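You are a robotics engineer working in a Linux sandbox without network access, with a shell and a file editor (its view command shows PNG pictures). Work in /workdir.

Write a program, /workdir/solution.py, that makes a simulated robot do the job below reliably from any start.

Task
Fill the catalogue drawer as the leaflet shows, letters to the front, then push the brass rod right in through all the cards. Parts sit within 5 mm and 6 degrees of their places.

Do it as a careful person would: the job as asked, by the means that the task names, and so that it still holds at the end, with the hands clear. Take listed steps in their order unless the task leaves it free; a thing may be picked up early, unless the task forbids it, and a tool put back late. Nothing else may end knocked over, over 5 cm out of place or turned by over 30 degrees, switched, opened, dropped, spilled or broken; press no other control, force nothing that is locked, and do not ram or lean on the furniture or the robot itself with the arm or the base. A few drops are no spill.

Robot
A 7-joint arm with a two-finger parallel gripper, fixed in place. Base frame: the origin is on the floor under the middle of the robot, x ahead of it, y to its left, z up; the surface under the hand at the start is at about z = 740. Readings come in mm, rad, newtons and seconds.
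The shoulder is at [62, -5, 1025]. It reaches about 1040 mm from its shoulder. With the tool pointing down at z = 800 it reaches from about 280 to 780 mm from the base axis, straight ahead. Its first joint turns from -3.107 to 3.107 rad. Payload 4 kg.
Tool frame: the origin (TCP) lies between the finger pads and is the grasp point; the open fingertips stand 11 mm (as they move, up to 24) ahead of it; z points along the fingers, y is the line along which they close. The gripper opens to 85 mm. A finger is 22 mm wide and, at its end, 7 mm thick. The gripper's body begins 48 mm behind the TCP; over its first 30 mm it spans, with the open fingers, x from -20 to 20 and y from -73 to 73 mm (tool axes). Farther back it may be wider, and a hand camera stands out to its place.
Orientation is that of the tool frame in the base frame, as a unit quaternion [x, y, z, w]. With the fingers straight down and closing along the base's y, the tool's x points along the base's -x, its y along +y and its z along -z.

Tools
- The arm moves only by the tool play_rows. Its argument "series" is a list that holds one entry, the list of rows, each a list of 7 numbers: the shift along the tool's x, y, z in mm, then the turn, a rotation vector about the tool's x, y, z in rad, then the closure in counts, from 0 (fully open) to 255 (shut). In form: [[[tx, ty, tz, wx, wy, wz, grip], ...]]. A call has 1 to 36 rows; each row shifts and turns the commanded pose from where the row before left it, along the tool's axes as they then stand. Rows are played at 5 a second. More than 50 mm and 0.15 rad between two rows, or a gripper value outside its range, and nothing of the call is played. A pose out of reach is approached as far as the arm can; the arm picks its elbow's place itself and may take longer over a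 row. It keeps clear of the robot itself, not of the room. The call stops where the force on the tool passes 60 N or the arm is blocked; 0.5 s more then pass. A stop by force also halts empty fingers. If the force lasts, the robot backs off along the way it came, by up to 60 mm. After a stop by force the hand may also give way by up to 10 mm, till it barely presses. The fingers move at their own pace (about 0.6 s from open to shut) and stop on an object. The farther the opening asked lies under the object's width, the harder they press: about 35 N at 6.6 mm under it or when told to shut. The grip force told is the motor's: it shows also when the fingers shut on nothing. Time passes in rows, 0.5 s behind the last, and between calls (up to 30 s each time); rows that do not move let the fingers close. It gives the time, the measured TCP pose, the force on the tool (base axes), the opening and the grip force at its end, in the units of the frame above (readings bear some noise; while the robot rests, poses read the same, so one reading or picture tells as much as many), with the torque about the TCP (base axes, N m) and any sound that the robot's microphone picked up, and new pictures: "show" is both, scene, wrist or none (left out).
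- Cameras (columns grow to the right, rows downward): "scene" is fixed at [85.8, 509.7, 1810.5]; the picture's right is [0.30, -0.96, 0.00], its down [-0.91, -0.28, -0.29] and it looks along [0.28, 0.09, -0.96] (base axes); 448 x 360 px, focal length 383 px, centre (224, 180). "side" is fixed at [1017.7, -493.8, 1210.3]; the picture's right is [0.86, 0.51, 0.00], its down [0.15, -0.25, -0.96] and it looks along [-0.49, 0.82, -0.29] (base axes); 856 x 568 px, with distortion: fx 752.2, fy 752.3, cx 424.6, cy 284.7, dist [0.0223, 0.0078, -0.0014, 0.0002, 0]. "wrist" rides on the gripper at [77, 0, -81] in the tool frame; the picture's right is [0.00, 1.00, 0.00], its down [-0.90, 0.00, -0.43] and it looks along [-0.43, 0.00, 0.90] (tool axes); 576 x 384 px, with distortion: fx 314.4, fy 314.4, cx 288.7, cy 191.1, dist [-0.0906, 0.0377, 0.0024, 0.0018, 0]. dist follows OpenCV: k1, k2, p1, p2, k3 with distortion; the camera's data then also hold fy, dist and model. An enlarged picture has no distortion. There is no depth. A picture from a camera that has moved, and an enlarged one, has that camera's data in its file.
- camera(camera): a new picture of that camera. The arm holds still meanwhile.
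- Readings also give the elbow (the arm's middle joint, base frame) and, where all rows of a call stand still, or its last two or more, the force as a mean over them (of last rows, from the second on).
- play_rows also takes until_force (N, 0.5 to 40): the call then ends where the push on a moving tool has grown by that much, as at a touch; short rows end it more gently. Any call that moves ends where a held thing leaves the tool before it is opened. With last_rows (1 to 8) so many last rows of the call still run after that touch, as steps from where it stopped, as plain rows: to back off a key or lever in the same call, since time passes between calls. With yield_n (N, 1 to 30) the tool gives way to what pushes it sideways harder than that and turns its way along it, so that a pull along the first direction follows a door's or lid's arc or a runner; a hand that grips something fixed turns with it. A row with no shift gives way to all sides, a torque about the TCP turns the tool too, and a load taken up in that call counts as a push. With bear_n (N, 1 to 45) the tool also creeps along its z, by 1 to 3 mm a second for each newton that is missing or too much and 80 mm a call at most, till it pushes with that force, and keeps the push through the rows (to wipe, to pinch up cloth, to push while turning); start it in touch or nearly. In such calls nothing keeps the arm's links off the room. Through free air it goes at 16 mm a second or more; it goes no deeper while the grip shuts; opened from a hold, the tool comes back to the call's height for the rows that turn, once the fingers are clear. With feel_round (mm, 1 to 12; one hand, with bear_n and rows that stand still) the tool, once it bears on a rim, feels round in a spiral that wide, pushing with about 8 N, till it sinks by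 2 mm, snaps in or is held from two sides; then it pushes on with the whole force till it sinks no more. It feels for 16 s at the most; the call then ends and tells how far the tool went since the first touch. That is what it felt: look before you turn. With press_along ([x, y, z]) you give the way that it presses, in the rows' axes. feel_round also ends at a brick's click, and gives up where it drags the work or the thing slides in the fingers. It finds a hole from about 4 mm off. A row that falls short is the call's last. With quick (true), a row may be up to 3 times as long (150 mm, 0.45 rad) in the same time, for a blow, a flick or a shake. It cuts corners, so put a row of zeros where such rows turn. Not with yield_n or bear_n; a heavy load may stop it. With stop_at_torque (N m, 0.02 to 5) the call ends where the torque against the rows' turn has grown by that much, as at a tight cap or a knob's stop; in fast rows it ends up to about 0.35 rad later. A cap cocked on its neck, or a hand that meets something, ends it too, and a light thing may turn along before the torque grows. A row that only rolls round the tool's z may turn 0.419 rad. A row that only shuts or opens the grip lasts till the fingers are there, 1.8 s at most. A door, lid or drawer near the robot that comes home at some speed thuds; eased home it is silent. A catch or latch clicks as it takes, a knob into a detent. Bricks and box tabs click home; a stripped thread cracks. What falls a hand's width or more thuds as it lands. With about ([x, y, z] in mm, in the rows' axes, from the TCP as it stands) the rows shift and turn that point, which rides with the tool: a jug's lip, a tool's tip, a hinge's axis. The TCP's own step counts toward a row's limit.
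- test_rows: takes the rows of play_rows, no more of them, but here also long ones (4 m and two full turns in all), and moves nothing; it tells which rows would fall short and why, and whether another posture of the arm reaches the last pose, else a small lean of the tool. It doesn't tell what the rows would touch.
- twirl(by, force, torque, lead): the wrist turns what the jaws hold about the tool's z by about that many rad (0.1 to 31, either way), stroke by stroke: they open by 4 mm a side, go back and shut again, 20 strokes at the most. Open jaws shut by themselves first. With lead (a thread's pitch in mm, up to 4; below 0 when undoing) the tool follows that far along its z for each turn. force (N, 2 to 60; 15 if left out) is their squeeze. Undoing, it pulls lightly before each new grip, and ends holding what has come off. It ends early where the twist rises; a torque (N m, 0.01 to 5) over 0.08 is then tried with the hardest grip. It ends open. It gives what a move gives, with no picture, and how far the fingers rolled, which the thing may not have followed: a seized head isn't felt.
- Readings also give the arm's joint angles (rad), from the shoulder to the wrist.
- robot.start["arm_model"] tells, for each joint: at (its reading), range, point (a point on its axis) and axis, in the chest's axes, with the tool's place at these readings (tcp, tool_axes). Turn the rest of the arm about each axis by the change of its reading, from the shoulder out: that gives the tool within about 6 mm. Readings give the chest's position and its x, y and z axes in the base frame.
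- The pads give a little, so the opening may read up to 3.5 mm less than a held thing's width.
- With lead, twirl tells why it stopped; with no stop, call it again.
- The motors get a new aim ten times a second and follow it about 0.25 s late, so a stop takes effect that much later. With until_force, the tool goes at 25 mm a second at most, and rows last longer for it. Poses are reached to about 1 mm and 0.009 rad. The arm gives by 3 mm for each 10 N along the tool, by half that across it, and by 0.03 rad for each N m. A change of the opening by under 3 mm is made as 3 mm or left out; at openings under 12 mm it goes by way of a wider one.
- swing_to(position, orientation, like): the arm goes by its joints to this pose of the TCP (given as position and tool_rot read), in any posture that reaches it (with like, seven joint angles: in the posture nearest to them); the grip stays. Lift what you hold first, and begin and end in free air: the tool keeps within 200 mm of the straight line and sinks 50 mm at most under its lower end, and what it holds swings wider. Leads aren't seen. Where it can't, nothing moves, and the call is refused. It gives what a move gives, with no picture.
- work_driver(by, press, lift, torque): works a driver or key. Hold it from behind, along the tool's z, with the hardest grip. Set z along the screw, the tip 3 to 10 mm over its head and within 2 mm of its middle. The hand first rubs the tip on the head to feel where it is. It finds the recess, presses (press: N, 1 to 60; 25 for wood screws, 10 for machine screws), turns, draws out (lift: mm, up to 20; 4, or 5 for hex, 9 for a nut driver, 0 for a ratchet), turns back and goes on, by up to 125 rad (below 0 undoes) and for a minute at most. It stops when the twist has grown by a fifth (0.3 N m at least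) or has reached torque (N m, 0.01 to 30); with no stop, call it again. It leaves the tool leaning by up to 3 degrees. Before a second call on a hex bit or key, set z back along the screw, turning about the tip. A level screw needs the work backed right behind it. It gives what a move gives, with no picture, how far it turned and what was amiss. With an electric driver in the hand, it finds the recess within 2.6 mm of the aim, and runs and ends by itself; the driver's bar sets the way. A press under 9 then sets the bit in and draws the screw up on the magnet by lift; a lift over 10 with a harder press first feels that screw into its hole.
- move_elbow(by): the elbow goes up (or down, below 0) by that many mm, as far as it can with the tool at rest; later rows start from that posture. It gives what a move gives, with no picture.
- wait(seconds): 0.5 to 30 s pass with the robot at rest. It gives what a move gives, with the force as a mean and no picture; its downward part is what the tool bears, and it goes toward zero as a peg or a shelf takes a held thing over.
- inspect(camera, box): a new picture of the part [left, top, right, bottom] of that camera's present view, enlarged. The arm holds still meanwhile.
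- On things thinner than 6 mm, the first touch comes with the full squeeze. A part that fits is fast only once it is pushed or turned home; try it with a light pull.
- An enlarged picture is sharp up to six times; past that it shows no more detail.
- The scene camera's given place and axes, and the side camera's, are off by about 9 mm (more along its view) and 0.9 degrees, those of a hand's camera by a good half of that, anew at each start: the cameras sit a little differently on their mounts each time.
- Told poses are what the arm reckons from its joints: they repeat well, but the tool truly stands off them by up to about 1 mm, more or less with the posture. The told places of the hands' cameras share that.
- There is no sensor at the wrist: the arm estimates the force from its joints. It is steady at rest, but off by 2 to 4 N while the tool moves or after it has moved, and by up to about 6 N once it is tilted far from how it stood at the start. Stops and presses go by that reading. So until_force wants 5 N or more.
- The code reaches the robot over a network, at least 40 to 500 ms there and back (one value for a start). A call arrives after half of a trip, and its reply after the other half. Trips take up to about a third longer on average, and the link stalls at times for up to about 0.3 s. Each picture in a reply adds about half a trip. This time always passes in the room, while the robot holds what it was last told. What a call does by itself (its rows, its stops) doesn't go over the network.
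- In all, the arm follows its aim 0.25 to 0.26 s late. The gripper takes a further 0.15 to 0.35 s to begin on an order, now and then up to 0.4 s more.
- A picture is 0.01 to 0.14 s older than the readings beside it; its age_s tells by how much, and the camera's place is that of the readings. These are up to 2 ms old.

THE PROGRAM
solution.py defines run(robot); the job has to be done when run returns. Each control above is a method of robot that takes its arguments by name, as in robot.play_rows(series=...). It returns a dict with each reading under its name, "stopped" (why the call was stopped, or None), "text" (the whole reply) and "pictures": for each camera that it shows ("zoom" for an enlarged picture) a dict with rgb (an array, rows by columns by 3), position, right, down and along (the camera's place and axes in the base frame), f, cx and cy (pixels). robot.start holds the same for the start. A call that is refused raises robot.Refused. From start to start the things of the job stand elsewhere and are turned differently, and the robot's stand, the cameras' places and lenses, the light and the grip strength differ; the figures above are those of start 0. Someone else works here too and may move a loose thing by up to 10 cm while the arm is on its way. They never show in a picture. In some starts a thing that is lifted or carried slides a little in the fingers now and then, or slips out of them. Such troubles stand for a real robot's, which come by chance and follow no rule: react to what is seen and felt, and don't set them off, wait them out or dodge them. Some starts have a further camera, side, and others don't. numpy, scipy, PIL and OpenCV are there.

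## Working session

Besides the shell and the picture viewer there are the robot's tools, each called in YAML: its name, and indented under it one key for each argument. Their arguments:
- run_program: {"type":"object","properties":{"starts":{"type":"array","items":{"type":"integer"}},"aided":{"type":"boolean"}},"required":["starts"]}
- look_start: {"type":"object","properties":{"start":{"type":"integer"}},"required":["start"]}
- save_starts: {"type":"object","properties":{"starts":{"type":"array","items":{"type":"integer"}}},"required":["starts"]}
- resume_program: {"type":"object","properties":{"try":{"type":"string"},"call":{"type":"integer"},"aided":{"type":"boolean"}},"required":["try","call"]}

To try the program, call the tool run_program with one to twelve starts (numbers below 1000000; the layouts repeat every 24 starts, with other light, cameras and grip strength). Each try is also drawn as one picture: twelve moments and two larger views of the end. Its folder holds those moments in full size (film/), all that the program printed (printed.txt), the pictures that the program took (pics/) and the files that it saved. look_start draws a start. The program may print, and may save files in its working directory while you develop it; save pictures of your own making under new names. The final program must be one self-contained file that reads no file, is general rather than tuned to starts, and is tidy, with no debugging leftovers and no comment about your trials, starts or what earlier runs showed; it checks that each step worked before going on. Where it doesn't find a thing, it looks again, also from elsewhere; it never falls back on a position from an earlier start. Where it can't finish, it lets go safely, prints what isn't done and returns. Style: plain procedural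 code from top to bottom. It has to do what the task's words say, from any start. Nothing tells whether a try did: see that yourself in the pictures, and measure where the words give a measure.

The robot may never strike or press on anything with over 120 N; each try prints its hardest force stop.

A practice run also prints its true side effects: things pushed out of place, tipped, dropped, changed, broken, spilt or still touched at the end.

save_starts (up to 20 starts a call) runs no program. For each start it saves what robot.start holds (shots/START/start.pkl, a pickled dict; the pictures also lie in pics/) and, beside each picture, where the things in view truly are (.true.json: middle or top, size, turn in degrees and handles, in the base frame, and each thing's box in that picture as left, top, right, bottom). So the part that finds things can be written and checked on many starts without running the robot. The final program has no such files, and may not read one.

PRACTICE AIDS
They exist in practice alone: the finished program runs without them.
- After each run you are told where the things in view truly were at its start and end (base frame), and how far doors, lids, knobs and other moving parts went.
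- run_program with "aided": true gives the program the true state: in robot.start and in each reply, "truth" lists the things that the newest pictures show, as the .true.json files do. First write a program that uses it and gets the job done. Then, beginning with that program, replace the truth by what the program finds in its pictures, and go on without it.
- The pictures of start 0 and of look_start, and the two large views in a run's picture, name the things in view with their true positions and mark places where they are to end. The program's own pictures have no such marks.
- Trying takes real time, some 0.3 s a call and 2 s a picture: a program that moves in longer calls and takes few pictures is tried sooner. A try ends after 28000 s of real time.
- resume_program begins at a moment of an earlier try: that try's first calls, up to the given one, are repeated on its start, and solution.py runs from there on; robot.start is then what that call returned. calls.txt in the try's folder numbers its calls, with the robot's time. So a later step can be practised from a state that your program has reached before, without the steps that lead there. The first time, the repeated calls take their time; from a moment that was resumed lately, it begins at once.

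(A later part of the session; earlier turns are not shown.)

```bash
cd /workdir && cat > /tmp/m2.py <<'E'
import numpy as np,sys,re
nom=np.array([-69.5,-47.5,-25.5,-3.5,18.5,40.5,66.5,-14.5])
def show(s,a,c,P):
    a=np.radians(a);R=np.array([[np.cos(a),-np.sin(a)],[np.sin(a),np.cos(a)]])
    L=(np.array(P)-c)@R;L[:,1]-=nom
    print(s,'dy',L[:,1].round(1),'worst',np.hypot(*L.T).max().round(1))
if __name__=='__main__':
    show(137,-46,[477,567],[[427,518],[444,534],[459,551],[475,566],[491,582],[506,597],[526,615],[466,558]])
    show(120,-46,[539,588],[[489,540],[505,556],[521,572],[538,586],[553,601],[568,617],[587,635],[528,579]])
    show(113,-45,[472,571],[[422,522],[439,538],[454,554],[470,569],[486,584],[501,600],[519,619],[461,561]])
E
python /tmp/m2.py; grep -n -E '^\[(3[4-9]|4[0-9]|6[0-3]|7[6-9]|8[0-2])\]' runs/041_start120/log.txt | cut -c1-220 | head -70
```

```text
137 dy [-0.5  0.8  1.4  1.4  2.   1.2  2.1  0.3] worst 2.3
120 dy [0.2 0.8 1.4 1.4 0.6 0.5 0.7 0.3] worst 1.7
113 dy [-0.5  0.8  0.8  0.7  0.6  0.5  0.7 -0.3] worst 1.0
60:[34]   there drawer [0.76, 0.76] (0.81, 196, 0.2) ([0.2, 0.1, 0.0], [0.0, -0.0, -0.1])
61:[34]   there yellow [0.76, 0.76] (0.82, 148, 0.8) ([-1.3, -0.5, -0.0], [-0.0, -0.0, 0.1])
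62:[34]   stands yellow True ([-1.3, -0.5, -0.0], [-0.0, -0.0, 0.1])
63:[34] STATE green time 350.5
64:[34]   grip green cost 0.4 0.2 0.2 open 50.0 lean 10.0 rest None
65:[35]   there green [0.65, 0.65] (0.79, 58, 1.0) ([0.3, 0.4, -0.0], [-0.0, -0.0, -0.2])
66:[36]   there green [0.73, 0.73] (0.88, 59, 0.8) ([-0.2, 0.8, -0.0], [-0.0, -0.0, -0.1])
67:[36]   took green 21.6 ([-0.1, 0.1, 0.2], [-0.1, 0.2, -0.1])
68:[36]    move short stopped in row 4: the held thing left the tool; the commanded pose is now the measured one ([192.4, -111.1, 15.0], [0.7, 0.2, -4.6]) [-0.1, -0.3, -1.3] [0.7, 1.07, 0.02, 0.41, 0.16, 1.63, -1.39]
69:[36] ODD dropped green [622.5, 404.7, 950.4] 365.9
70:[39]   there pink [0.68, 0.68] (0.71, 274, 1.4) ([0.6, 0.3, 0.0], [0.0, 0.0, -0.2])
71:[39]   near green 0.68 ([637.0, 412.0, 752.0], -42.0)
72:[39]   near best green 0.68 ([637.0, 412.0, 752.0], [0.0, -0.0, 1.0])
73:[39]   grip green cost 0.5 0.2 0.2 open 50.0 lean 10.0 rest None
74:[40]   there green [0.73, 0.73] (0.87, 64, 1.0) ([0.1, 0.9, -0.0], [-0.0, -0.0, -0.1])
75:[41]   there green [0.78, 0.78] (0.93, 62, 0.8) ([-0.1, 0.3, -0.0], [-0.0, -0.0, 0.1])
76:[41]   took green 21.6 ([-0.4, 0.4, 1.6], [-0.2, -0.2, 0.0])
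77:[41]    move short stopped in row 9: the held thing left the tool; the commanded pose is now the measured one ([12.4, -4.3, -18.5], [0.4, 0.1, -0.2]) [0.5, 0.3, -0.4] [1.01, 0.74, 0.02, 1.07, 0.16, 1.36, -1.82]
78:[41] ODD dropped green [417.8, 459.7, 952.1] 426.5
79:[44]   there drawer [0.73, 0.73] (0.74, 815, 1.6) ([0.4, -0.3, -0.0], [-0.0, 0.0, 0.0])
80:[44]   near green -0.28 ([445.0, 517.0, 748.0], 136.0)
81:[44]   near best green 0.39 ([453.0, 474.0, 810.0], [1.0, 0.0, 0.0])
82:[44]   grip green cost 4.2 6.5 inf open 50.0 lean 54.8 rest ([343.0, 552.0, 740.0], [0.0, 0.0, 1.0])
83:[45]   there green [0.86, 0.86] (0.97, 94, 0.5) ([-0.0, -1.1, 1.8], [0.0, 0.0, 0.0])
84:[46]   there green [0.71, 0.69] (0.92, 36, 0.7) ([-0.0, -0.3, 3.9], [0.2, 0.0, 0.0])
85:[46]    move short stopped in row 4: the force on the tool changed by as much as was asked; the commanded pose now lies on the row's line, as far along as the tool got ([-30.0, 2.2, -21.9], [-0.3, 2.6, -0.2]) [-0.6, 0
86:[46]   NOT taken green 49.5
87:[49]   there drawer [0.71, 0.71] (0.72, 745, 1.0) ([0.1, 0.1, -0.0], [-0.0, 0.0, 0.0])
88:[49]   near green -0.17 ([442.0, 480.0, 790.0], -44.0)
89:[49]   near best green 0.26 ([452.0, 471.0, 811.0], [1.0, -0.05, -0.02])
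95:[60]   there drawer [0.72, 0.72] (0.73, 692, 1.1) ([-0.3, 0.0, -0.0], [-0.0, -0.0, -0.2])
96:[60]   near green -0.23 ([443.0, 513.0, 790.0], 137.0)
97:[60]   near best green 0.53 ([452.0, 473.0, 811.0], [1.0, -0.0, 0.0])
98:[60]   grip green cost 4.1 6.5 inf open 50.0 lean 55.0 rest ([343.0, 552.0, 740.0], [0.0, 0.0, 1.0])
99:[61]   there green [0.86, 0.86] (0.96, 98, 0.5) ([-0.0, -0.0, 2.0], [-0.1, -0.0, 0.0])
100:[62]   there green [0.56, 0.76] (0.98, 41, 0.6) ([-0.0, 1.0, -3.2], [1.0, -0.0, 0.0])
101:[62]    move short stopped in row 7: the force on the tool changed by as much as was asked; the commanded pose now lies on the row's line, as far along as the tool got ([-18.8, 0.5, -12.8], [-0.3, 1.6, -0.1]) [0.4, 0
102:[62]   NOT taken green 49.5
111:[76]   there drawer [0.75, 0.75] (0.76, 719, 1.2) ([-0.3, 0.0, -0.0], [-0.0, -0.0, -0.1])
112:[76]   near green -0.23 ([443.0, 553.0, 740.0], -38.0)
113:[76]   near best green 0.52 ([452.0, 473.0, 811.0], [1.0, -0.0, 0.0])
114:[76]   grip green cost 3.7 9.0 inf open 50.0 lean 45.0 rest ([357.0, 579.0, 740.0], [0.0, 0.0, 1.0])
115:[77]   there green [0.7, 0.7] (0.78, 103, 1.3) ([0.0, 0.8, 0.6], [0.2, -0.0, 0.0])
116:[78]   there green [0.82, 0.82] (0.93, 89, 12.0) ([-0.0, 0.3, -0.3], [-0.5, -0.0, 0.0])
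117:[78]   took green 21.6 ([0.2, 0.1, 0.4], [-0.1, -0.1, 0.1])
118:[78]   swing not possible False [77.0, 62.0, 10.0, 25.0, 34.0, 111.0, -107.0] [75.0, 23.0, 0.0, 108.0, 70.0, 22.0, 90.0]
119:[79]   in hand green 0.8 ([0.4, -0.1, -1.1], [-0.0, -0.3, -0.0])
120:[79]   set down green [323.5, 545.5, 811.2] 909.7
121:[79]   grip green cost 0.1 0.1 0.1 open 50.0 lean 0.0 rest None
122:[80]   there green [0.73, 0.73] (0.82, 92, 2.1) ([-1.4, -2.2, -0.0], [-0.0, -0.0, 0.7])
123:[81]   there green [0.65, 0.65] (0.75, 76, 1.7) ([0.2, 0.2, -0.0], [0.0, -0.0, 0.1])
124:[81]   took green 21.6 ([0.2, 0.5, -1.0], [0.2, -0.1, 0.2])
125:[81]    move short stopped in row 16: the held thing left the tool; the commanded pose is now the measured one ([-0.0, -0.2, -2.4], [-0.1, -0.1, -0.1]) [1.5, -0.5, -3.0] [0.74, 0.76, -0.36, 1.15, 0.26, 1.27, 1.26]
126:[81] ODD dropped green [410.0, 460.7, 932.6] 934.0
```

```bash
cd /workdir && cat src/70_job.py
```

```text
# ---------------------------------------------------------------- handling

def pick_up(robot, name, grip, opening, width):
    """Look at a thing on the way down to it, and take it. True if it is between the fingers."""
    def above(height):
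        R, p = chain(things[name], grip)
        way = UP - R[2, 1] * R[:, 1]
        return R, p + height * way / np.linalg.norm(way)

    table["missed"].append(above(0))
    if not travel(robot, overhead(shifted(above(0), z=-80)), width=opening):
        return False
    if not still_there([snap(robot)], name, things):
        return False
    move(robot, above(45))
    if not still_there([snap(robot)], name, things):
        return False
    goal = above(0)
    move(robot, above(42))
    if not move(robot, goal, step=5, touch=12):
        move(robot, raised(arm["aim"], 1.5))
    if np.linalg.norm(arm["pose"][1] - goal[1]) < 5 and width - 4.5 < jaws(robot, SHUT) < width + 2.5:
        log('  took', name, arm['width'], rel(goal, arm['pose']))  #dbg
        held[name] = inverse(grip)
        del things[name], table["missed"][-1]
        return True
    log('  NOT taken', name, arm['width'])  #dbg
    jaws(robot, opening)
    move(robot, above(50), step=15)
    return False


def let_go(robot, opening):
    """Open the fingers, note where that leaves the held thing, and rise clear of it."""
    for name in list(held):
        things[name] = chain(arm["pose"], held.pop(name))
    jaws(robot, opening)
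    move(robot, raised(arm["aim"], 45), step=15)


def lay_down(robot, opening):
    """Lower what the hand holds, just where it is, until it rests on something, and let go."""
    if holding():
        points = np.vstack([finger_points(opening), *(extent(name, held[name]) for name in held)])
        move(robot, raised(arm["aim"], TABLE - at(arm["aim"], points)[:, 2].min()), step=5, touch=8)
    let_go(robot, opening)


def carrying(name, pose):
    """The hand's pose that puts the held thing at this pose."""
    return chain(pose, inverse(held[name]))


def in_drawer(x, y, z, tilt=0.0):
    """A pose given in the drawer's frame, tilted to one side."""
    return chain(things["drawer"], (turn("y", tilt), np.array([x, y, z], float)))


def place_drawer(robot):
    """Turn and shift the empty drawer so that every later step has room and is within reach."""
    for _ in range(4):
        goal, margin = drawer_place()
        present = drawer_margins((things["drawer"][0][None], things["drawer"][1][None]))[0]
        log('drawer margins', r1(present), r1(margin), r1(radius(goal[1])))  #dbg
        if present > min(margin, 16) - 7:
            return
        grip, route = drawer_plan(goal)
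        if pick_up(robot, "drawer", grip, 35, 8):
            lift = route[0][1][2] - TABLE
            if move(robot, raised(arm["aim"], lift), *(carrying("drawer", pose) for pose in route),
                    step=15, swing=5, about=held["drawer"][1]):
                move(robot, raised(arm["aim"], min(0, 25 - lift)), step=15, touch=12)
            lay_down(robot, 35)
        locate_drawer(robot)
    raise Trouble("the drawer could not be brought within reach")


def locate_drawer(robot):
    """Place the drawer anew after it has been moved."""
    things["drawer"] = turn("z", bearing(things["drawer"][0][:, 0])), np.r_[things["drawer"][1][:2], TABLE]
    picture = look_at(robot, things["drawer"][1] + 40 * UP, [(180, -5)], 260)[0]
    if not still_there([picture], "drawer", things):
        find(robot, "drawer")


def set_down(robot, name, place, opening):
    """Put the held thing down on the table, to take it in another way. False if it has been dropped."""
    for _ in range(3):
        if not holding():
            break
        place = place or place_aside(name, opening)
        if travel(robot, carrying(name, raised(place, 45))):
            in_hand(snap(robot), name)
            move(robot, carrying(name, raised(place, 25)), step=10, touch=10)
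            move(robot, carrying(name, raised(place, -1)), step=4, touch=8)
            break
        table["tried"].append(place[1])
        place = None
    kept = holding() and same_place(place or things["drawer"], chain(arm["pose"], held[name]))
    log('  set down' if kept else 'ODD dropped', name, r1(arm['pose'][1]), arm['reply']['time'])  #dbg
    if kept:
        let_go(robot, opening)
        things[name] = place
    else:
        lay_down(robot, opening)
    return kept


def aim_over_drawer(robot, name, y):
    """Hold the thing over its place, and find out how it and the drawer lie. False if it cannot go in like that."""
    picture = view_drawer(robot, carrying(name, (np.eye(3), np.array([0, y, PACK_HIGH + 45]))))
    if not picture or not holding() or not in_hand(picture, name):
        return False
    overlay(picture, {**things, **picture['carried']}, name + '_hover', 1)  #dbg
    return carrying(name, things["drawer"])[0][2, 2] < -0.85


def lower_in(robot, name):
    """Lower the held thing into the drawer, one corner first, and let go. True if it went in.

    Where it catches on the rim, the other corner leads, with a wider sweep to the side.
    """
    place = place_in_drawer(name)[1][1]
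    high, low = (place + 8, place + 0.3) if name == "follower" else (place + (18 if stowed else 36),) * 2
    for sweep in (1.0, -1.4, 1.8):
        sweep = globals().get('SWEEP', lambda s: s)(sweep)  #dbg
        if not aim_over_drawer(robot, name, high):
            break
        tilt, dip = 5.0 * np.sign(sweep), HALF_WIDE * np.sin(np.radians(5.0))
        away, close = -1.5 * sweep, 1.2 * sweep
        way = [in_drawer(away, high, FLOOR + PACK_HIGH + 14, tilt), in_drawer(away, high, RIM + dip + 14, tilt),
               in_drawer(away, low, RIM + dip + 4, tilt), in_drawer(away, low, RIM + dip - 4, tilt),
               in_drawer(close, low, RIM - dip + 3, tilt), in_drawer(sweep, low, RIM - dip - 3, tilt),
               in_drawer(0, low + 0.5, RIM - 20)]
        way = [carrying(name, pose) for pose in way]
        move(robot, way[0], step=15)
        move(robot, *way[1:], step=4, touch=10)
        for _ in range(3):
            if not holding() or not in_hand(snap(robot), name):
                break
            R, (_, _, height) = chain(inverse(things["drawer"]), chain(arm["pose"], held[name]))
            log('  lowered', name, height < RIM - 12, rel(things['drawer'], chain(arm['pose'], held[name])), r1(arm['force']))  #dbg
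            if height + HALF_WIDE * abs(R[2, 0]) > RIM - 10:
                break
            standing = carrying(name, in_drawer(0, low + 0.5, FLOOR - 0.5))
            if move(robot, standing, step=4, touch=10) or height < FLOOR + 4:
                let_go(robot, 29 if name in PACKS else 32)
                things[name] = in_drawer(0, low, FLOOR)
                return True
        move(robot, raised(arm["aim"], 50), step=10)
    return False


def gap_before(robot, name):
    """Look into the drawer: how far the thing stands behind its place, or None if it does not stand there."""
    relative = chain(inverse(things["drawer"]), things[name])
    picture = view_drawer(robot, viewpoint(relative[1] + 60 * UP, -90, 22, 215), 50)
    things[name] = chain(things["drawer"], relative)
    there = still_there([picture], name, things)
    overlay(picture, things, name + '_in', 1)  #dbg
    log('  stands', name, there, rel(chain(things['drawer'], place_in_drawer(name)), things[name]))  #dbg
    side, gap, _ = local(things["drawer"], things[name][1]) - place_in_drawer(name)[1]
    return gap if there and gap > -4 and abs(side) < 4 else None


def push_forward(robot, name, gap, low):
    """Slide a pack up to the one before it.

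    A low push does not tip the pack, but needs more room and reach than one half way up with the shut fingers.
    """
    back = place_in_drawer(name)[1][1] + PACK_THICK / 2
    low = low and spare_reach(chain(things["drawer"], push_pose(back + gap + 4, 10))) > 0

    def hand(face, lift=0.0):
        pose = push_pose(face, 10) if low else grip_pose(hand_axes(0), (0, face + 12.5, FLOOR + 44), 0, 0)
        return chain(things["drawer"], raised(pose, lift))

    if not travel(robot, hand(back + gap + 4, 90 if low else 50), width=50 if low else 0):
        return
    if move(robot, hand(back + gap + 4), step=5, touch=12):
        move(robot, hand(back - 1.5), step=3)
        move(robot, hand(back + 5), step=10)
    move(robot, raised(arm["aim"], 100), step=25)


def join_drawer(name, gap):
    """Count a stowed thing as part of the drawer's shape from now on."""
    origin, boxes = place_in_drawer(name)[1], SHAPES[name]["boxes"]
    _, _, _, back, _, top = boxes[0]
    SHAPES["drawer"]["boxes"] += [tuple(box + origin.repeat(2)) for box in boxes]
    SHAPES["drawer"]["edges"].append([origin + [x, back + gap, top] for x in (-HALF_WIDE, HALF_WIDE)])
    stowed.append(name)


def seat(robot, name):
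    """Close the gap before a thing in the drawer. True if it stands in its place."""
    for attempt in range(6):
        gap = gap_before(robot, name)
        if gap is None:
            return False
        if gap < 1.8 or name == "follower":
            join_drawer(name, gap)
            del things[name]
            return True
        push_forward(robot, name, gap, attempt % 3 < 2 and name != list(PACKS)[-1])
        things[name] = chain(things["drawer"], place_in_drawer(name))
    raise Trouble(f"the {name} does not slide into its place")


def fell_into_place(name):
    """True if the thing stands or leans forward in the drawer, the right way round, so that it can be slid home."""
    R, (side, gap, height) = chain(inverse(chain(things["drawer"], place_in_drawer(name))), things[name])
    square = R[0, 0] if name in PACKS else abs(R[0, 0])
    leans = name in list(PACKS)[:-1] and 0.1 < -R[1, 2] < 0.7
    if square < 0.99 or abs(side) > 4 or not -4 < height < 4 + 8 * leans:
        return False
    if not leans:
        things[name] = shifted(chain(things["drawer"], place_in_drawer(name)), y=gap)
    return leans and gap < 70 or R[2, 2] > 0.99 and -4 < gap < 34


def shove(robot, name):
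    """Slide a thing that the fingers cannot get round to a more open place, if there is a way."""
    _, start, shift = min(shove_plans(name), key=lambda plan: plan[0], default=(None,) * 3)
    log('ODD shove', name, _, start and (r1(start[1], 0), r1(start[0][:, 2]), r1(shift, 0)))  #dbg
    if not start:
        return
    table["tried"].append(at(start, [0, 0, tip_ahead(0)]))
    if travel(robot, raised(start, 45), width=0) and move(robot, start, step=5, touch=10):
        move(robot, (start[0], start[1] + shift), step=4, touch=10)
        things[name] = things[name][0], things[name][1] + arm["pose"][1] - start[1]
        move(robot, (start[0], arm["aim"][1] - 0.12 * shift), step=6)
    move(robot, raised(arm["aim"], 60), step=15)


def carry_in(robot, name):
    """Take a thing and lower it into the drawer, with new grips on the way if need be. True if it went in."""
    for _ in range(5):
        plan = choose_grip(name)
        if not plan:
            shove(robot, name)
            break
        grip, opening, width, rest = plan
        if not pick_up(robot, name, grip, opening, width):
            break
        move(robot, raised(arm["aim"], 25), step=10)
        if not rest and lower_in(robot, name):
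            return True
        if not set_down(robot, name, rest, opening):
            break
    return False


def stow(robot, name):
    """Bring a pack or the follower to its place in the drawer."""
    table.update(tried=[], missed=[])
    for attempt in range(12):
        if attempt or name not in things:
            find(robot, name)
        if (fell_into_place(name) or carry_in(robot, name)) and seat(robot, name):
            return
    raise Trouble(f"the {name} could not be put in its place")


def resistance(before):
    """By how much the push back from the drawer has grown since the earlier reading."""
    return (before - arm["force"]) @ things["drawer"][0][:, 1]


def slide_back(robot):
    """Push the filled drawer away from the table's edge, so that the rod is handled over the table."""
    room = distance_from(relief_with(without("drawer")) > TABLE + 1)
    body = lattice(np.linspace(-75.5, 75.5, 9), [-40, 0, 50, BACK_OUT], [0])
    R = hand_axes(-90, -10)

    def hand(far, lift=0.0):
        return chain(things["drawer"], (R, np.array([0, FRONT_OUT + far, 12 + lift]) - R @ [11, 0, tip_ahead(85)]))

    far = 0
    while (far < 200 and not table["free"][cell_of(at(things["drawer"], [0, far - 330, 0]))]
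           and room[cell_of(at(things["drawer"], body + (far + 5) * BACK))].min() > 8
           and room[cell_of(at(things["drawer"], [[x, far + 130, 0] for x in (-70, 0, 70)]))].min() > 4):
        far += 5
    log('slide back', far)  #dbg
    if far > 15 and travel(robot, hand(-12, 110), width=85):
        if move(robot, hand(-12, 30), step=20) and move(robot, hand(-12), step=5, touch=12):
            move(robot, hand(far), step=5, touch=15)
            move(robot, shifted(arm["aim"], x=-12), step=6)
        move(robot, raised(arm["aim"], 110), step=25)
        things["drawer"] = shifted(things["drawer"], y=far)
    locate_drawer(robot)


def start_rod(robot):
    """Lead the held rod's tip through the drawer's front and the first packs, and let go. True if it went in."""
    def hand(depth, lift=0.0):
        return carrying("rod", chain(things["drawer"], raised(rod_at(depth), lift)))

    for offset in (0, -2.5, 2.5, 0, -5, 5):
        picture = view_drawer(robot, carrying("rod", raised(rod_at(25), 150)))
        if not picture or not holding():
            break
        overlay(picture, {**things, **picture['carried']}, 'rod_high', 1)  #dbg
        if not move(robot, hand(-14, 125), hand(-14, 40), step=20) or not move(robot, hand(-14, 12), step=5, touch=12):
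            break
        if not rod_in_hand(robot) or at(hand(0), CAMERA_FOOT)[2] < TABLE + FRONT_HIGH + 2:
            break
        move(robot, hand(-14, offset), hand(-5, offset), step=5, touch=12)
        free = arm["force"]
        move(robot, hand(11, offset), step=4, touch=12)
        log('  rod entry', offset, r1(resistance(free)))  #dbg
        if not holding():
            break
        if resistance(free) < 3:
            for depth in (30, 48, 66):
                move(robot, hand(depth, offset / 2), step=4, touch=12)
                log('  rod at', depth, r1(resistance(free)))  #dbg
            let_go(robot, 28)
            return True
        move(robot, hand(-14, offset), step=8)
    return False


def carry_rod(robot):
    """Take the rod and start it in its hole, or else lay it back where it was. True if it went in."""
    if not pick_up(robot, "rod", rod_grip(), 26, 5):
        return False
    taken = arm["aim"]
    move(robot, raised(taken, 25), step=8)
    if start_rod(robot):
        return True
    log('ODD rod laid down', holding())  #dbg
    travel(robot, raised(taken, 70))
    lay_down(robot, 28)
    return False


def rod_depth(robot, expected):
    """Look at the drawer's front: how far the rod is in, or None if it does not stick in the hole."""
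    target = np.array([0, FRONT_OUT - min(60, ROD_HOME - expected), 30])
    hand = viewpoint(target, -90, -12, 290)
    if abs(posture(chain(things["drawer"], hand))[0]) > 95:
        hand = viewpoint(target, 90, 12, 290)
    picture = view_drawer(robot, hand, 85)
    scene = {**things, "rod": chain(things["drawer"], rod_at(expected))}
    slide_to_knob([picture], scene, np.arange(10, ROD_HOME + 3, 0.5) - expected)
    overlay(picture, scene, 'rod_in', 1)  #dbg
    depth = local(things["drawer"], scene["rod"][1])[1] + ROD_HALF - FRONT_OUT
    log('  rod depth', r1(depth), knob_contrast(picture, scene, [0]))  #dbg
    return depth if colour_error([picture], "rod", scene) < 4 else None


def push_rod(robot, depth):
    """Push the rod on by its knob until the drawer begins to slide along."""
    def hand(depth, lift=0.0):
        return chain(things["drawer"], raised(knob_push(depth), lift))

    if not travel(robot, hand(depth - 8, 110), width=0) or not move(robot, hand(depth - 8, 35), step=20):
        return
    if move(robot, hand(depth - 8), step=5, touch=12):
        free = arm["force"]
        for depth in np.linspace(depth, ROD_HOME + 5, 2 + int((ROD_HOME - depth) / 25))[1:]:
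            move(robot, hand(depth), step=4, touch=15)
            log('  rod pushed', r1(depth), r1(resistance(free)))  #dbg
            if resistance(free) > 3.5:
                break
        move(robot, hand(depth - 15), step=10)
    move(robot, raised(arm["aim"], 110), step=25)


def thread_rod(robot):
    """Push the rod right in, through all the cards."""
    table["missed"].clear()
    slide_back(robot)
    for _ in range(10):
        find(robot, "rod")
        side, along, height = local(things["rod"], at(things["drawer"], [0, FRONT_OUT, HOLE_HIGH]))
        if np.hypot(side, height) < 14 and abs(along) < ROD_HALF - 10:
            depth = ROD_HALF - along
        else:
            depth = rod_depth(robot, 66) if carry_rod(robot) else None
        for _ in range(4):
            if depth is None:
                break
            push_rod(robot, depth)
            depth = rod_depth(robot, ROD_HOME)
            if depth is not None and depth > ROD_HOME - 3.5:
                stowed.append("rod")
                return
    raise Trouble("the rod could not be pushed home")


def give_up(robot):
    """Lower what the hand holds until it rests, let go and rise."""
    try:
        lay_down(robot, arm["width"] + 12)
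        move(robot, overhead(raised(arm["aim"], 40)))
    except robot.Refused as refusal:
        print("The hand could not be withdrawn:", refusal)


def run(robot):
    note(robot.start)
    wrist, fixed = robot.start["pictures"]["wrist"], robot.start["pictures"]["scene"]
    arm.update(grip=0.0, frame=wrist["rgb"].shape[1::-1], focal=wrist["f"])
    along = np.array(fixed["along"])
    table["bearing"] = azimuth(fixed["position"] + along * (TABLE - fixed["position"][2]) / along[2])
    try:
        take_stock(robot)
        place_drawer(robot)
        for name in [*PACKS, "follower"]:
            save_state(name)  #dbg
            stow(robot, name)
        save_state('rod')  #dbg
        thread_rod(robot)
        print("The drawer is filled and the rod is home.")
    except (Trouble, robot.Refused) as trouble:
        give_up(robot)
        print(f"Stopped: {trouble}. Not in place:", ", ".join(name for name in [*PACKS, "follower", "rod"]
                                                              if name not in stowed))
```

View /workdir/runs/041_start120/film.png

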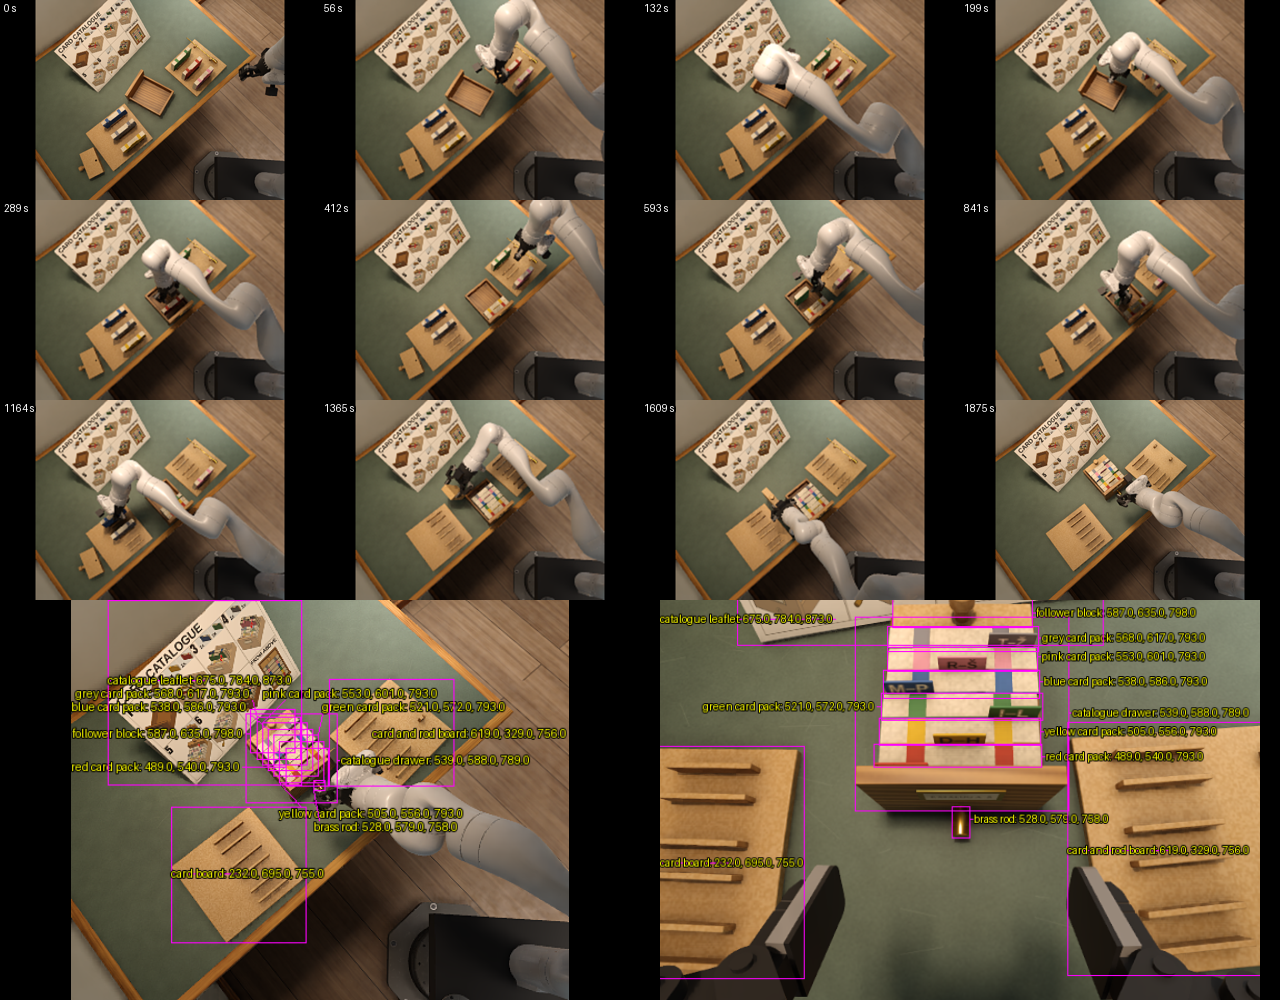

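```bash
cd /workdir && ./mk && cp solution.py final_v3.py && wc -l solution.py && awk 'length>120' solution.py | wc -l; grep -n -E '#dbg|SWEEP|log\(|overlay|save_state|open\(|pickle|truth' solution.py; diff final_v2.py final_v3.py; python -m pyflakes solution.py 2>&1 | head
```

```text
1972 solution.py
0
251:def in_the_open(pose):
562:    logs = np.log(image + 14)
606:    logs = np.log(colours + 4.0)
644:    level = 0 if cut.all() else np.median((np.log(colours + 4.0) - logs)[~cut])
960c960
<         tint = tints(colours_at(picture, project(picture, cells).reshape(*shape, 2)))
---
>         colours = colours_at(picture, project(picture, cells).reshape(*shape, 2))
962c962
<         warmth[shown] = np.minimum(warmth, tint @ [1, 0, 0.35] + (tint[..., 1] > 5.48))[shown]
---
>         warmth[shown] = np.minimum(warmth, tints(colours) @ [1, 0, 0.35] + (colours.max(2) > 240))[shown]
1093c1093
<     """For many poses of the drawer: about the least room, in mm, that any later step would have."""
---
>     """For many poses of the drawer: about the least room, in mm, for any later step; each shortfall lowers it."""
1103c1103
<     return -4 * np.logaddexp.reduce(-margins / 4)
---
>     return -4 * np.logaddexp.reduce(-margins / 4) + 0.15 * np.minimum(margins - 10, 0).sum(0)
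1729,1730c1729,1733
< def push_forward(robot, name, gap):
<     """Slide a pack up to the one before it: low down, where there is room for that, so that it does not tip."""
---
> def push_forward(robot, name, gap, low):
>     """Slide a pack up to the one before it.
> 
>     A low push does not tip the pack, but needs more room and reach than one half way up with the shut fingers.
>     """
1732c1735
<     last = name == list(PACKS)[-1]
---
>     low = low and spare_reach(chain(things["drawer"], push_pose(back + gap + 4, 10))) > 0
1735c1738
<         pose = grip_pose(hand_axes(0), (0, face + 12.5, FLOOR + 44), 0, 0) if last else push_pose(face, 10)
---
>         pose = push_pose(face, 10) if low else grip_pose(hand_axes(0), (0, face + 12.5, FLOOR + 44), 0, 0)
1738c1741
<     if not travel(robot, hand(back + gap + 4, 90 - 40 * last), width=0 if last else 50):
---
>     if not travel(robot, hand(back + gap + 4, 90 if low else 50), width=50 if low else 0):
1757c1760
<     for _ in range(4):
---
>     for attempt in range(6):
1765c1768
<         push_forward(robot, name, gap)
---
>         push_forward(robot, name, gap, attempt % 3 < 2 and name != list(PACKS)[-1])
python3.13: No module named pyflakes
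```

run_program:
  starts: [142,143,144,145,146,147,148,149,150,151,152,153]

```text
start 142: the program ran to its end; ended at 635 s after 337 calls; force stops 0; side effects: none; picture: runs/042_start142/film.png
truly, at the start (base frame, mm): catalogue drawer middle [321.0, 507.0, 789.0], turned -48.0 degrees; red card pack middle [400.0, 248.0, 797.0], turned -44.0 degrees; yellow card pack middle [46.0, 510.0, 797.0], turned -45.0 degrees; green card pack middle [452.0, 302.0, 797.0], turned -44.0 degrees; blue card pack middle [152.0, 616.0, 797.0], turned -45.0 degrees; pink card pack middle [348.0, 193.0, 797.0], turned -44.0 degrees; grey card pack middle [99.0, 563.0, 797.0], turned -45.0 degrees; follower block middle [-10.0, 727.0, 790.0], turned 57.0 degrees; brass rod middle [519.0, 190.0, 768.0], turned -44.0 degrees; card and rod board middle [429.0, 220.0, 756.0], turned -44.0 degrees
truly, at the end (base frame, mm): catalogue drawer middle [345.0, 493.0, 789.0], turned -53.0 degrees; red card pack middle [289.0, 451.0, 793.0], turned -53.0 degrees; yellow card pack middle [306.0, 465.0, 793.0], turned -53.0 degrees; green card pack middle [324.0, 478.0, 793.0], turned -53.0 degrees; blue card pack middle [342.0, 491.0, 793.0], turned -53.0 degrees; pink card pack middle [360.0, 504.0, 793.0], turned -53.0 degrees; grey card pack middle [377.0, 517.0, 793.0], turned -53.0 degrees; follower block middle [399.0, 532.0, 798.0], turned -53.0 degrees; brass rod middle [334.0, 483.0, 758.0], turned -54.0 degrees; card board middle [71.0, 591.0, 755.0], turned -45.0 degrees; card and rod board middle [429.0, 220.0, 756.0], turned -44.0 degrees; catalogue leaflet middle [452.0, 734.0, 873.0], turned -47.0 degrees
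The drawer is filled and the rod is home.

start 143: the program ran to its end; ended at 655 s after 350 calls; force stops 0; side effects: none; picture: runs/042_start143/film.png
truly, at the start (base frame, mm): catalogue drawer middle [322.0, 566.0, 789.0], turned -35.0 degrees; red card pack middle [398.0, 320.0, 797.0], turned -44.0 degrees; yellow card pack middle [41.0, 576.0, 797.0], turned -44.0 degrees; green card pack middle [450.0, 374.0, 797.0], turned -44.0 degrees; blue card pack middle [146.0, 683.0, 797.0], turned -44.0 degrees; pink card pack middle [345.0, 267.0, 797.0], turned -44.0 degrees; grey card pack middle [94.0, 629.0, 797.0], turned -44.0 degrees; follower block middle [136.0, 786.0, 790.0], turned 136.0 degrees; brass rod middle [515.0, 261.0, 768.0], turned -44.0 degrees; card board middle [65.0, 657.0, 755.0], turned -44.0 degrees
truly, at the end (base frame, mm): catalogue drawer middle [334.0, 576.0, 789.0], turned -39.0 degrees; red card pack middle [290.0, 522.0, 793.0], turned -39.0 degrees; yellow card pack middle [304.0, 540.0, 793.0], turned -39.0 degrees; green card pack middle [318.0, 558.0, 793.0], turned -39.0 degrees; blue card pack middle [332.0, 575.0, 793.0], turned -39.0 degrees; pink card pack middle [346.0, 592.0, 793.0], turned -39.0 degrees; grey card pack middle [359.0, 609.0, 793.0], turned -39.0 degrees; follower block middle [375.0, 630.0, 798.0], turned -39.0 degrees; brass rod middle [324.0, 566.0, 758.0], turned -38.0 degrees; card and rod board middle [426.0, 292.0, 756.0], turned -44.0 degrees; card board middle [65.0, 657.0, 755.0], turned -44.0 degrees; catalogue leaflet middle [489.0, 780.0, 873.0], turned -48.0 degrees
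The drawer is filled and the rod is home.

start 144: the program ran to its end; ended at 812 s after 366 calls; force stops 0; side effects: none; picture: runs/042_start144/film.png
truly, at the start (base frame, mm): catalogue drawer middle [442.0, 554.0, 789.0], turned 154.0 degrees; red card pack middle [589.0, 354.0, 797.0], turned -41.0 degrees; yellow card pack middle [204.0, 614.0, 797.0], turned -47.0 degrees; green card pack middle [638.0, 411.0, 797.0], turned -41.0 degrees; blue card pack middle [314.0, 717.0, 797.0], turned -47.0 degrees; pink card pack middle [540.0, 298.0, 797.0], turned -41.0 degrees; grey card pack middle [259.0, 666.0, 797.0], turned -47.0 degrees; follower block middle [91.0, 819.0, 755.0], turned 30.0 degrees; brass rod middle [710.0, 303.0, 768.0], turned -41.0 degrees; card and rod board middle [619.0, 328.0, 756.0], turned -41.0 degrees
truly, at the end (base frame, mm): catalogue drawer middle [415.0, 493.0, 789.0], turned -80.0 degrees; red card pack middle [346.0, 482.0, 793.0], turned -80.0 degrees; yellow card pack middle [368.0, 486.0, 793.0], turned -80.0 degrees; green card pack middle [392.0, 489.0, 793.0], turned -80.0 degrees; blue card pack middle [413.0, 493.0, 793.0], turned -80.0 degrees; pink card pack middle [435.0, 497.0, 793.0], turned -80.0 degrees; grey card pack middle [457.0, 500.0, 793.0], turned -80.0 degrees; follower block middle [482.0, 505.0, 798.0], turned -80.0 degrees; brass rod middle [401.0, 491.0, 758.0], turned -80.0 degrees; card board middle [232.0, 695.0, 755.0], turned -47.0 degrees; card and rod board middle [620.0, 328.0, 756.0], turned -41.0 degrees
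The drawer is filled and the rod is home.

start 145: the program ran to its end; ended at 646 s after 333 calls; force stops 0; side effects: none; picture: runs/042_start145/film.png
truly, at the start (base frame, mm): catalogue drawer middle [499.0, 464.0, 789.0], turned -63.0 degrees; red card pack middle [583.0, 225.0, 797.0], turned -48.0 degrees; yellow card pack middle [223.0, 475.0, 797.0], turned -45.0 degrees; green card pack middle [639.0, 275.0, 797.0], turned -48.0 degrees; blue card pack middle [329.0, 581.0, 797.0], turned -45.0 degrees; pink card pack middle [528.0, 175.0, 797.0], turned -48.0 degrees; grey card pack middle [276.0, 528.0, 797.0], turned -45.0 degrees; follower block middle [123.0, 668.0, 790.0], turned -154.0 degrees; brass rod middle [698.0, 159.0, 768.0], turned -48.0 degrees; card and rod board middle [610.0, 195.0, 756.0], turned -48.0 degrees
truly, at the end (base frame, mm): catalogue drawer middle [520.0, 441.0, 789.0], turned -60.0 degrees; red card pack middle [460.0, 407.0, 793.0], turned -60.0 degrees; yellow card pack middle [479.0, 418.0, 793.0], turned -60.0 degrees; green card pack middle [498.0, 429.0, 793.0], turned -60.0 degrees; blue card pack middle [517.0, 440.0, 793.0], turned -60.0 degrees; pink card pack middle [536.0, 451.0, 793.0], turned -60.0 degrees; grey card pack middle [555.0, 462.0, 793.0], turned -60.0 degrees; follower block middle [578.0, 475.0, 798.0], turned 120.0 degrees; brass rod middle [507.0, 435.0, 758.0], turned -60.0 degrees; card board middle [247.0, 556.0, 755.0], turned -45.0 degrees; card and rod board middle [610.0, 196.0, 756.0], turned -48.0 degrees; catalogue leaflet middle [752.0, 563.0, 873.0], turned -45.0 degrees
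The drawer is filled and the rod is home.

start 146: the program ran to its end; ended at 734 s after 354 calls; force stops 0; side effects: none; picture: runs/042_start146/film.png
truly, at the start (base frame, mm): catalogue drawer middle [343.0, 583.0, 789.0], turned -50.0 degrees; red card pack middle [403.0, 320.0, 797.0], turned -45.0 degrees; yellow card pack middle [20.0, 587.0, 797.0], turned -56.0 degrees; green card pack middle [456.0, 373.0, 797.0], turned -45.0 degrees; blue card pack middle [144.0, 671.0, 797.0], turned -56.0 degrees; pink card pack middle [350.0, 267.0, 797.0], turned -45.0 degrees; grey card pack middle [82.0, 629.0, 797.0], turned -56.0 degrees; follower block middle [68.0, 800.0, 802.0], turned -11.0 degrees; brass rod middle [520.0, 259.0, 768.0], turned -45.0 degrees; card board middle [59.0, 662.0, 755.0], turned -56.0 degrees
truly, at the end (base frame, mm): catalogue drawer middle [355.0, 592.0, 789.0], turned -40.0 degrees; red card pack middle [310.0, 538.0, 793.0], turned -40.0 degrees; yellow card pack middle [324.0, 555.0, 793.0], turned -40.0 degrees; green card pack middle [339.0, 573.0, 793.0], turned -40.0 degrees; blue card pack middle [353.0, 590.0, 793.0], turned -40.0 degrees; pink card pack middle [368.0, 606.0, 793.0], turned -40.0 degrees; grey card pack middle [381.0, 624.0, 793.0], turned -40.0 degrees; follower block middle [398.0, 643.0, 798.0], turned 140.0 degrees; brass rod middle [346.0, 580.0, 758.0], turned -40.0 degrees; card and rod board middle [431.0, 291.0, 756.0], turned -45.0 degrees; card board middle [59.0, 662.0, 755.0], turned -56.0 degrees; catalogue leaflet middle [554.0, 728.0, 873.0], turned -48.0 degrees
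The drawer is filled and the rod is home.

start 147: the program ran to its end; ended at 733 s after 333 calls; force stops 0; side effects: none; picture: runs/042_start147/film.png
truly, at the start (base frame, mm): catalogue drawer middle [429.0, 578.0, 789.0], turned -48.0 degrees; red card pack middle [471.0, 312.0, 797.0], turned -33.0 degrees; yellow card pack middle [111.0, 571.0, 797.0], turned -45.0 degrees; green card pack middle [511.0, 375.0, 797.0], turned -33.0 degrees; blue card pack middle [217.0, 676.0, 797.0], turned -45.0 degrees; pink card pack middle [430.0, 249.0, 797.0], turned -33.0 degrees; grey card pack middle [164.0, 624.0, 797.0], turned -45.0 degrees; follower block middle [135.0, 756.0, 802.0], turned -151.0 degrees; brass rod middle [598.0, 278.0, 768.0], turned -33.0 degrees; card and rod board middle [504.0, 290.0, 756.0], turned -33.0 degrees
truly, at the end (base frame, mm): catalogue drawer middle [433.0, 597.0, 789.0], turned -45.0 degrees; red card pack middle [383.0, 548.0, 793.0], turned -45.0 degrees; yellow card pack middle [399.0, 564.0, 793.0], turned -45.0 degrees; green card pack middle [415.0, 579.0, 793.0], turned -45.0 degrees; blue card pack middle [431.0, 595.0, 793.0], turned -45.0 degrees; pink card pack middle [446.0, 610.0, 793.0], turned -45.0 degrees; grey card pack middle [462.0, 626.0, 793.0], turned -45.0 degrees; follower block middle [481.0, 644.0, 798.0], turned 135.0 degrees; brass rod middle [422.0, 587.0, 758.0], turned -45.0 degrees; card board middle [136.0, 652.0, 755.0], turned -45.0 degrees; card and rod board middle [505.0, 290.0, 756.0], turned -33.0 degrees; catalogue leaflet middle [606.0, 756.0, 873.0], turned -45.0 degrees
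The drawer is filled and the rod is home.

start 148: the program ran to its end; ended at 642 s after 339 calls; force stops 0; side effects: none; picture: runs/042_start148/film.png
truly, at the start (base frame, mm): catalogue drawer middle [431.0, 453.0, 789.0], turned -17.0 degrees; red card pack middle [515.0, 210.0, 797.0], turned -42.0 degrees; yellow card pack middle [143.0, 485.0, 797.0], turned -44.0 degrees; green card pack middle [565.0, 266.0, 797.0], turned -42.0 degrees; blue card pack middle [247.0, 593.0, 797.0], turned -44.0 degrees; pink card pack middle [465.0, 155.0, 797.0], turned -42.0 degrees; grey card pack middle [195.0, 539.0, 797.0], turned -44.0 degrees; follower block middle [69.0, 594.0, 802.0], turned -158.0 degrees; brass rod middle [635.0, 156.0, 768.0], turned -42.0 degrees; card board middle [166.0, 566.0, 755.0], turned -44.0 degrees
truly, at the end (base frame, mm): catalogue drawer middle [460.0, 451.0, 789.0], turned -56.0 degrees; red card pack middle [402.0, 412.0, 793.0], turned -56.0 degrees; yellow card pack middle [420.0, 425.0, 793.0], turned -56.0 degrees; green card pack middle [439.0, 438.0, 793.0], turned -57.0 degrees; blue card pack middle [457.0, 450.0, 793.0], turned -57.0 degrees; pink card pack middle [476.0, 462.0, 793.0], turned -57.0 degrees; grey card pack middle [495.0, 473.0, 793.0], turned -57.0 degrees; follower block middle [516.0, 489.0, 798.0], turned -57.0 degrees; brass rod middle [448.0, 443.0, 758.0], turned -56.0 degrees; card board middle [166.0, 566.0, 755.0], turned -44.0 degrees; card and rod board middle [545.0, 183.0, 756.0], turned -42.0 degrees
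The drawer is filled and the rod is home.

start 149: the program ran to its end; ended at 711 s after 358 calls; force stops 0; side effects: none; picture: runs/042_start149/film.png
truly, at the start (base frame, mm): catalogue drawer middle [461.0, 462.0, 789.0], turned -38.0 degrees; red card pack middle [507.0, 208.0, 797.0], turned -42.0 degrees; yellow card pack middle [132.0, 485.0, 797.0], turned -57.0 degrees; green card pack middle [557.0, 264.0, 797.0], turned -42.0 degrees; blue card pack middle [258.0, 566.0, 797.0], turned -57.0 degrees; pink card pack middle [457.0, 151.0, 797.0], turned -42.0 degrees; grey card pack middle [195.0, 526.0, 797.0], turned -57.0 degrees; follower block middle [110.0, 728.0, 790.0], turned 79.0 degrees; brass rod middle [628.0, 154.0, 768.0], turned -42.0 degrees; card and rod board middle [537.0, 181.0, 756.0], turned -42.0 degrees
truly, at the end (base frame, mm): catalogue drawer middle [482.0, 459.0, 789.0], turned -61.0 degrees; red card pack middle [421.0, 424.0, 793.0], turned -61.0 degrees; yellow card pack middle [440.0, 436.0, 793.0], turned -61.0 degrees; green card pack middle [460.0, 447.0, 793.0], turned -61.0 degrees; blue card pack middle [479.0, 458.0, 793.0], turned -61.0 degrees; pink card pack middle [499.0, 468.0, 793.0], turned -61.0 degrees; grey card pack middle [518.0, 479.0, 793.0], turned -61.0 degrees; follower block middle [542.0, 491.0, 798.0], turned 119.0 degrees; brass rod middle [470.0, 451.0, 758.0], turned -61.0 degrees; card board middle [173.0, 559.0, 755.0], turned -57.0 degrees; card and rod board middle [537.0, 181.0, 756.0], turned -42.0 degrees; catalogue leaflet middle [618.0, 667.0, 873.0], turned -37.0 degrees
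The drawer is filled and the rod is home.

start 150: the program ran to its end; ended at 644 s after 335 calls; force stops 0; side effects: none; picture: runs/042_start150/film.png
truly, at the start (base frame, mm): catalogue drawer middle [345.0, 427.0, 789.0], turned -45.0 degrees; red card pack middle [438.0, 231.0, 797.0], turned -34.0 degrees; yellow card pack middle [50.0, 476.0, 797.0], turned -46.0 degrees; green card pack middle [480.0, 293.0, 797.0], turned -34.0 degrees; blue card pack middle [157.0, 581.0, 797.0], turned -46.0 degrees; pink card pack middle [396.0, 168.0, 797.0], turned -34.0 degrees; grey card pack middle [103.0, 528.0, 797.0], turned -46.0 degrees; follower block middle [-38.0, 529.0, 802.0], turned 39.0 degrees; brass rod middle [565.0, 194.0, 768.0], turned -34.0 degrees; card board middle [76.0, 557.0, 755.0], turned -46.0 degrees
truly, at the end (base frame, mm): catalogue drawer middle [322.0, 434.0, 789.0], turned -61.0 degrees; red card pack middle [261.0, 401.0, 793.0], turned -61.0 degrees; yellow card pack middle [280.0, 411.0, 793.0], turned -61.0 degrees; green card pack middle [301.0, 422.0, 793.0], turned -61.0 degrees; blue card pack middle [320.0, 433.0, 793.0], turned -61.0 degrees; pink card pack middle [340.0, 442.0, 793.0], turned -61.0 degrees; grey card pack middle [358.0, 454.0, 793.0], turned -61.0 degrees; follower block middle [381.0, 467.0, 798.0], turned 119.0 degrees; brass rod middle [310.0, 426.0, 758.0], turned -62.0 degrees; card board middle [76.0, 557.0, 755.0], turned -46.0 degrees; card and rod board middle [472.0, 208.0, 756.0], turned -34.0 degrees; catalogue leaflet middle [545.0, 599.0, 873.0], turned -28.0 degrees
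The drawer is filled and the rod is home.

start 151: the program ran to its end; ended at 608 s after 333 calls; force stops 0; side effects: none; picture: runs/042_start151/film.png
truly, at the start (base frame, mm): catalogue drawer middle [537.0, 457.0, 789.0], turned -61.0 degrees; red card pack middle [575.0, 212.0, 797.0], turned -44.0 degrees; yellow card pack middle [207.0, 462.0, 797.0], turned -44.0 degrees; green card pack middle [627.0, 266.0, 797.0], turned -44.0 degrees; blue card pack middle [311.0, 570.0, 797.0], turned -44.0 degrees; pink card pack middle [522.0, 158.0, 797.0], turned -44.0 degrees; grey card pack middle [259.0, 516.0, 797.0], turned -44.0 degrees; follower block middle [128.0, 597.0, 802.0], turned -146.0 degrees; brass rod middle [693.0, 153.0, 768.0], turned -44.0 degrees; card board middle [230.0, 543.0, 755.0], turned -44.0 degrees
truly, at the end (base frame, mm): catalogue drawer middle [505.0, 497.0, 789.0], turned -29.0 degrees; red card pack middle [470.0, 437.0, 793.0], turned -29.0 degrees; yellow card pack middle [481.0, 456.0, 793.0], turned -29.0 degrees; green card pack middle [493.0, 477.0, 793.0], turned -29.0 degrees; blue card pack middle [504.0, 496.0, 793.0], turned -29.0 degrees; pink card pack middle [514.0, 515.0, 793.0], turned -29.0 degrees; grey card pack middle [524.0, 535.0, 793.0], turned -29.0 degrees; follower block middle [537.0, 557.0, 798.0], turned -29.0 degrees; brass rod middle [498.0, 485.0, 758.0], turned -29.0 degrees; card and rod board middle [603.0, 184.0, 756.0], turned -44.0 degrees; card board middle [230.0, 543.0, 755.0], turned -44.0 degrees; catalogue leaflet middle [749.0, 597.0, 873.0], turned -48.0 degrees
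The drawer is filled and the rod is home.

start 152: the program ran to its end; ended at 704 s after 364 calls; force stops 0; side effects: none; picture: runs/042_start152/film.png
truly, at the start (base frame, mm): catalogue drawer middle [428.0, 372.0, 789.0], turned -124.0 degrees; red card pack middle [519.0, 142.0, 797.0], turned -49.0 degrees; yellow card pack middle [152.0, 404.0, 797.0], turned -45.0 degrees; green card pack middle [576.0, 192.0, 797.0], turned -49.0 degrees; blue card pack middle [258.0, 510.0, 797.0], turned -45.0 degrees; pink card pack middle [462.0, 93.0, 797.0], turned -49.0 degrees; grey card pack middle [205.0, 457.0, 797.0], turned -45.0 degrees; follower block middle [192.0, 622.0, 802.0], turned 21.0 degrees; brass rod middle [632.0, 74.0, 768.0], turned -49.0 degrees; card and rod board middle [545.0, 112.0, 756.0], turned -49.0 degrees
truly, at the end (base frame, mm): catalogue drawer middle [489.0, 383.0, 789.0], turned -67.0 degrees; red card pack middle [424.0, 357.0, 793.0], turned -67.0 degrees; yellow card pack middle [444.0, 366.0, 793.0], turned -67.0 degrees; green card pack middle [465.0, 375.0, 793.0], turned -67.0 degrees; blue card pack middle [485.0, 383.0, 793.0], turned -67.0 degrees; pink card pack middle [506.0, 391.0, 793.0], turned -67.0 degrees; grey card pack middle [526.0, 400.0, 793.0], turned -67.0 degrees; follower block middle [551.0, 410.0, 798.0], turned -67.0 degrees; brass rod middle [475.0, 378.0, 758.0], turned -67.0 degrees; card board middle [177.0, 485.0, 755.0], turned -45.0 degrees; card and rod board middle [545.0, 112.0, 756.0], turned -49.0 degrees; catalogue leaflet middle [584.0, 630.0, 873.0], turned -36.0 degrees
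The drawer is filled and the rod is home.

start 153: the program ran to its end; ended at 807 s after 406 calls; force stops 0; side effects: none; picture: runs/042_start153/film.png
truly, at the start (base frame, mm): catalogue drawer middle [395.0, 503.0, 789.0], turned -21.0 degrees; red card pack middle [479.0, 247.0, 797.0], turned -44.0 degrees; yellow card pack middle [113.0, 517.0, 797.0], turned -38.0 degrees; green card pack middle [531.0, 302.0, 797.0], turned -44.0 degrees; blue card pack middle [206.0, 635.0, 797.0], turned -38.0 degrees; pink card pack middle [427.0, 193.0, 797.0], turned -44.0 degrees; grey card pack middle [159.0, 576.0, 797.0], turned -38.0 degrees; follower block middle [-93.0, 635.0, 755.0], turned 80.0 degrees; brass rod middle [598.0, 190.0, 768.0], turned -44.0 degrees; card board middle [128.0, 601.0, 755.0], turned -38.0 degrees; card and rod board middle [508.0, 220.0, 756.0], turned -44.0 degrees
truly, at the end (base frame, mm): catalogue drawer middle [424.0, 498.0, 789.0], turned -50.0 degrees; red card pack middle [370.0, 454.0, 793.0], turned -50.0 degrees; yellow card pack middle [388.0, 468.0, 793.0], turned -50.0 degrees; green card pack middle [405.0, 483.0, 793.0], turned -50.0 degrees; blue card pack middle [421.0, 498.0, 793.0], turned -50.0 degrees; pink card pack middle [439.0, 511.0, 793.0], turned -50.0 degrees; grey card pack middle [456.0, 525.0, 793.0], turned -50.0 degrees; follower block middle [476.0, 542.0, 798.0], turned -50.0 degrees; brass rod middle [412.0, 489.0, 758.0], turned -50.0 degrees; card board middle [128.0, 601.0, 755.0], turned -38.0 degrees; card and rod board middle [508.0, 220.0, 756.0], turned -44.0 degrees; catalogue leaflet middle [616.0, 664.0, 873.0], turned -37.0 degrees
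The drawer is filled and the rod is home.
```

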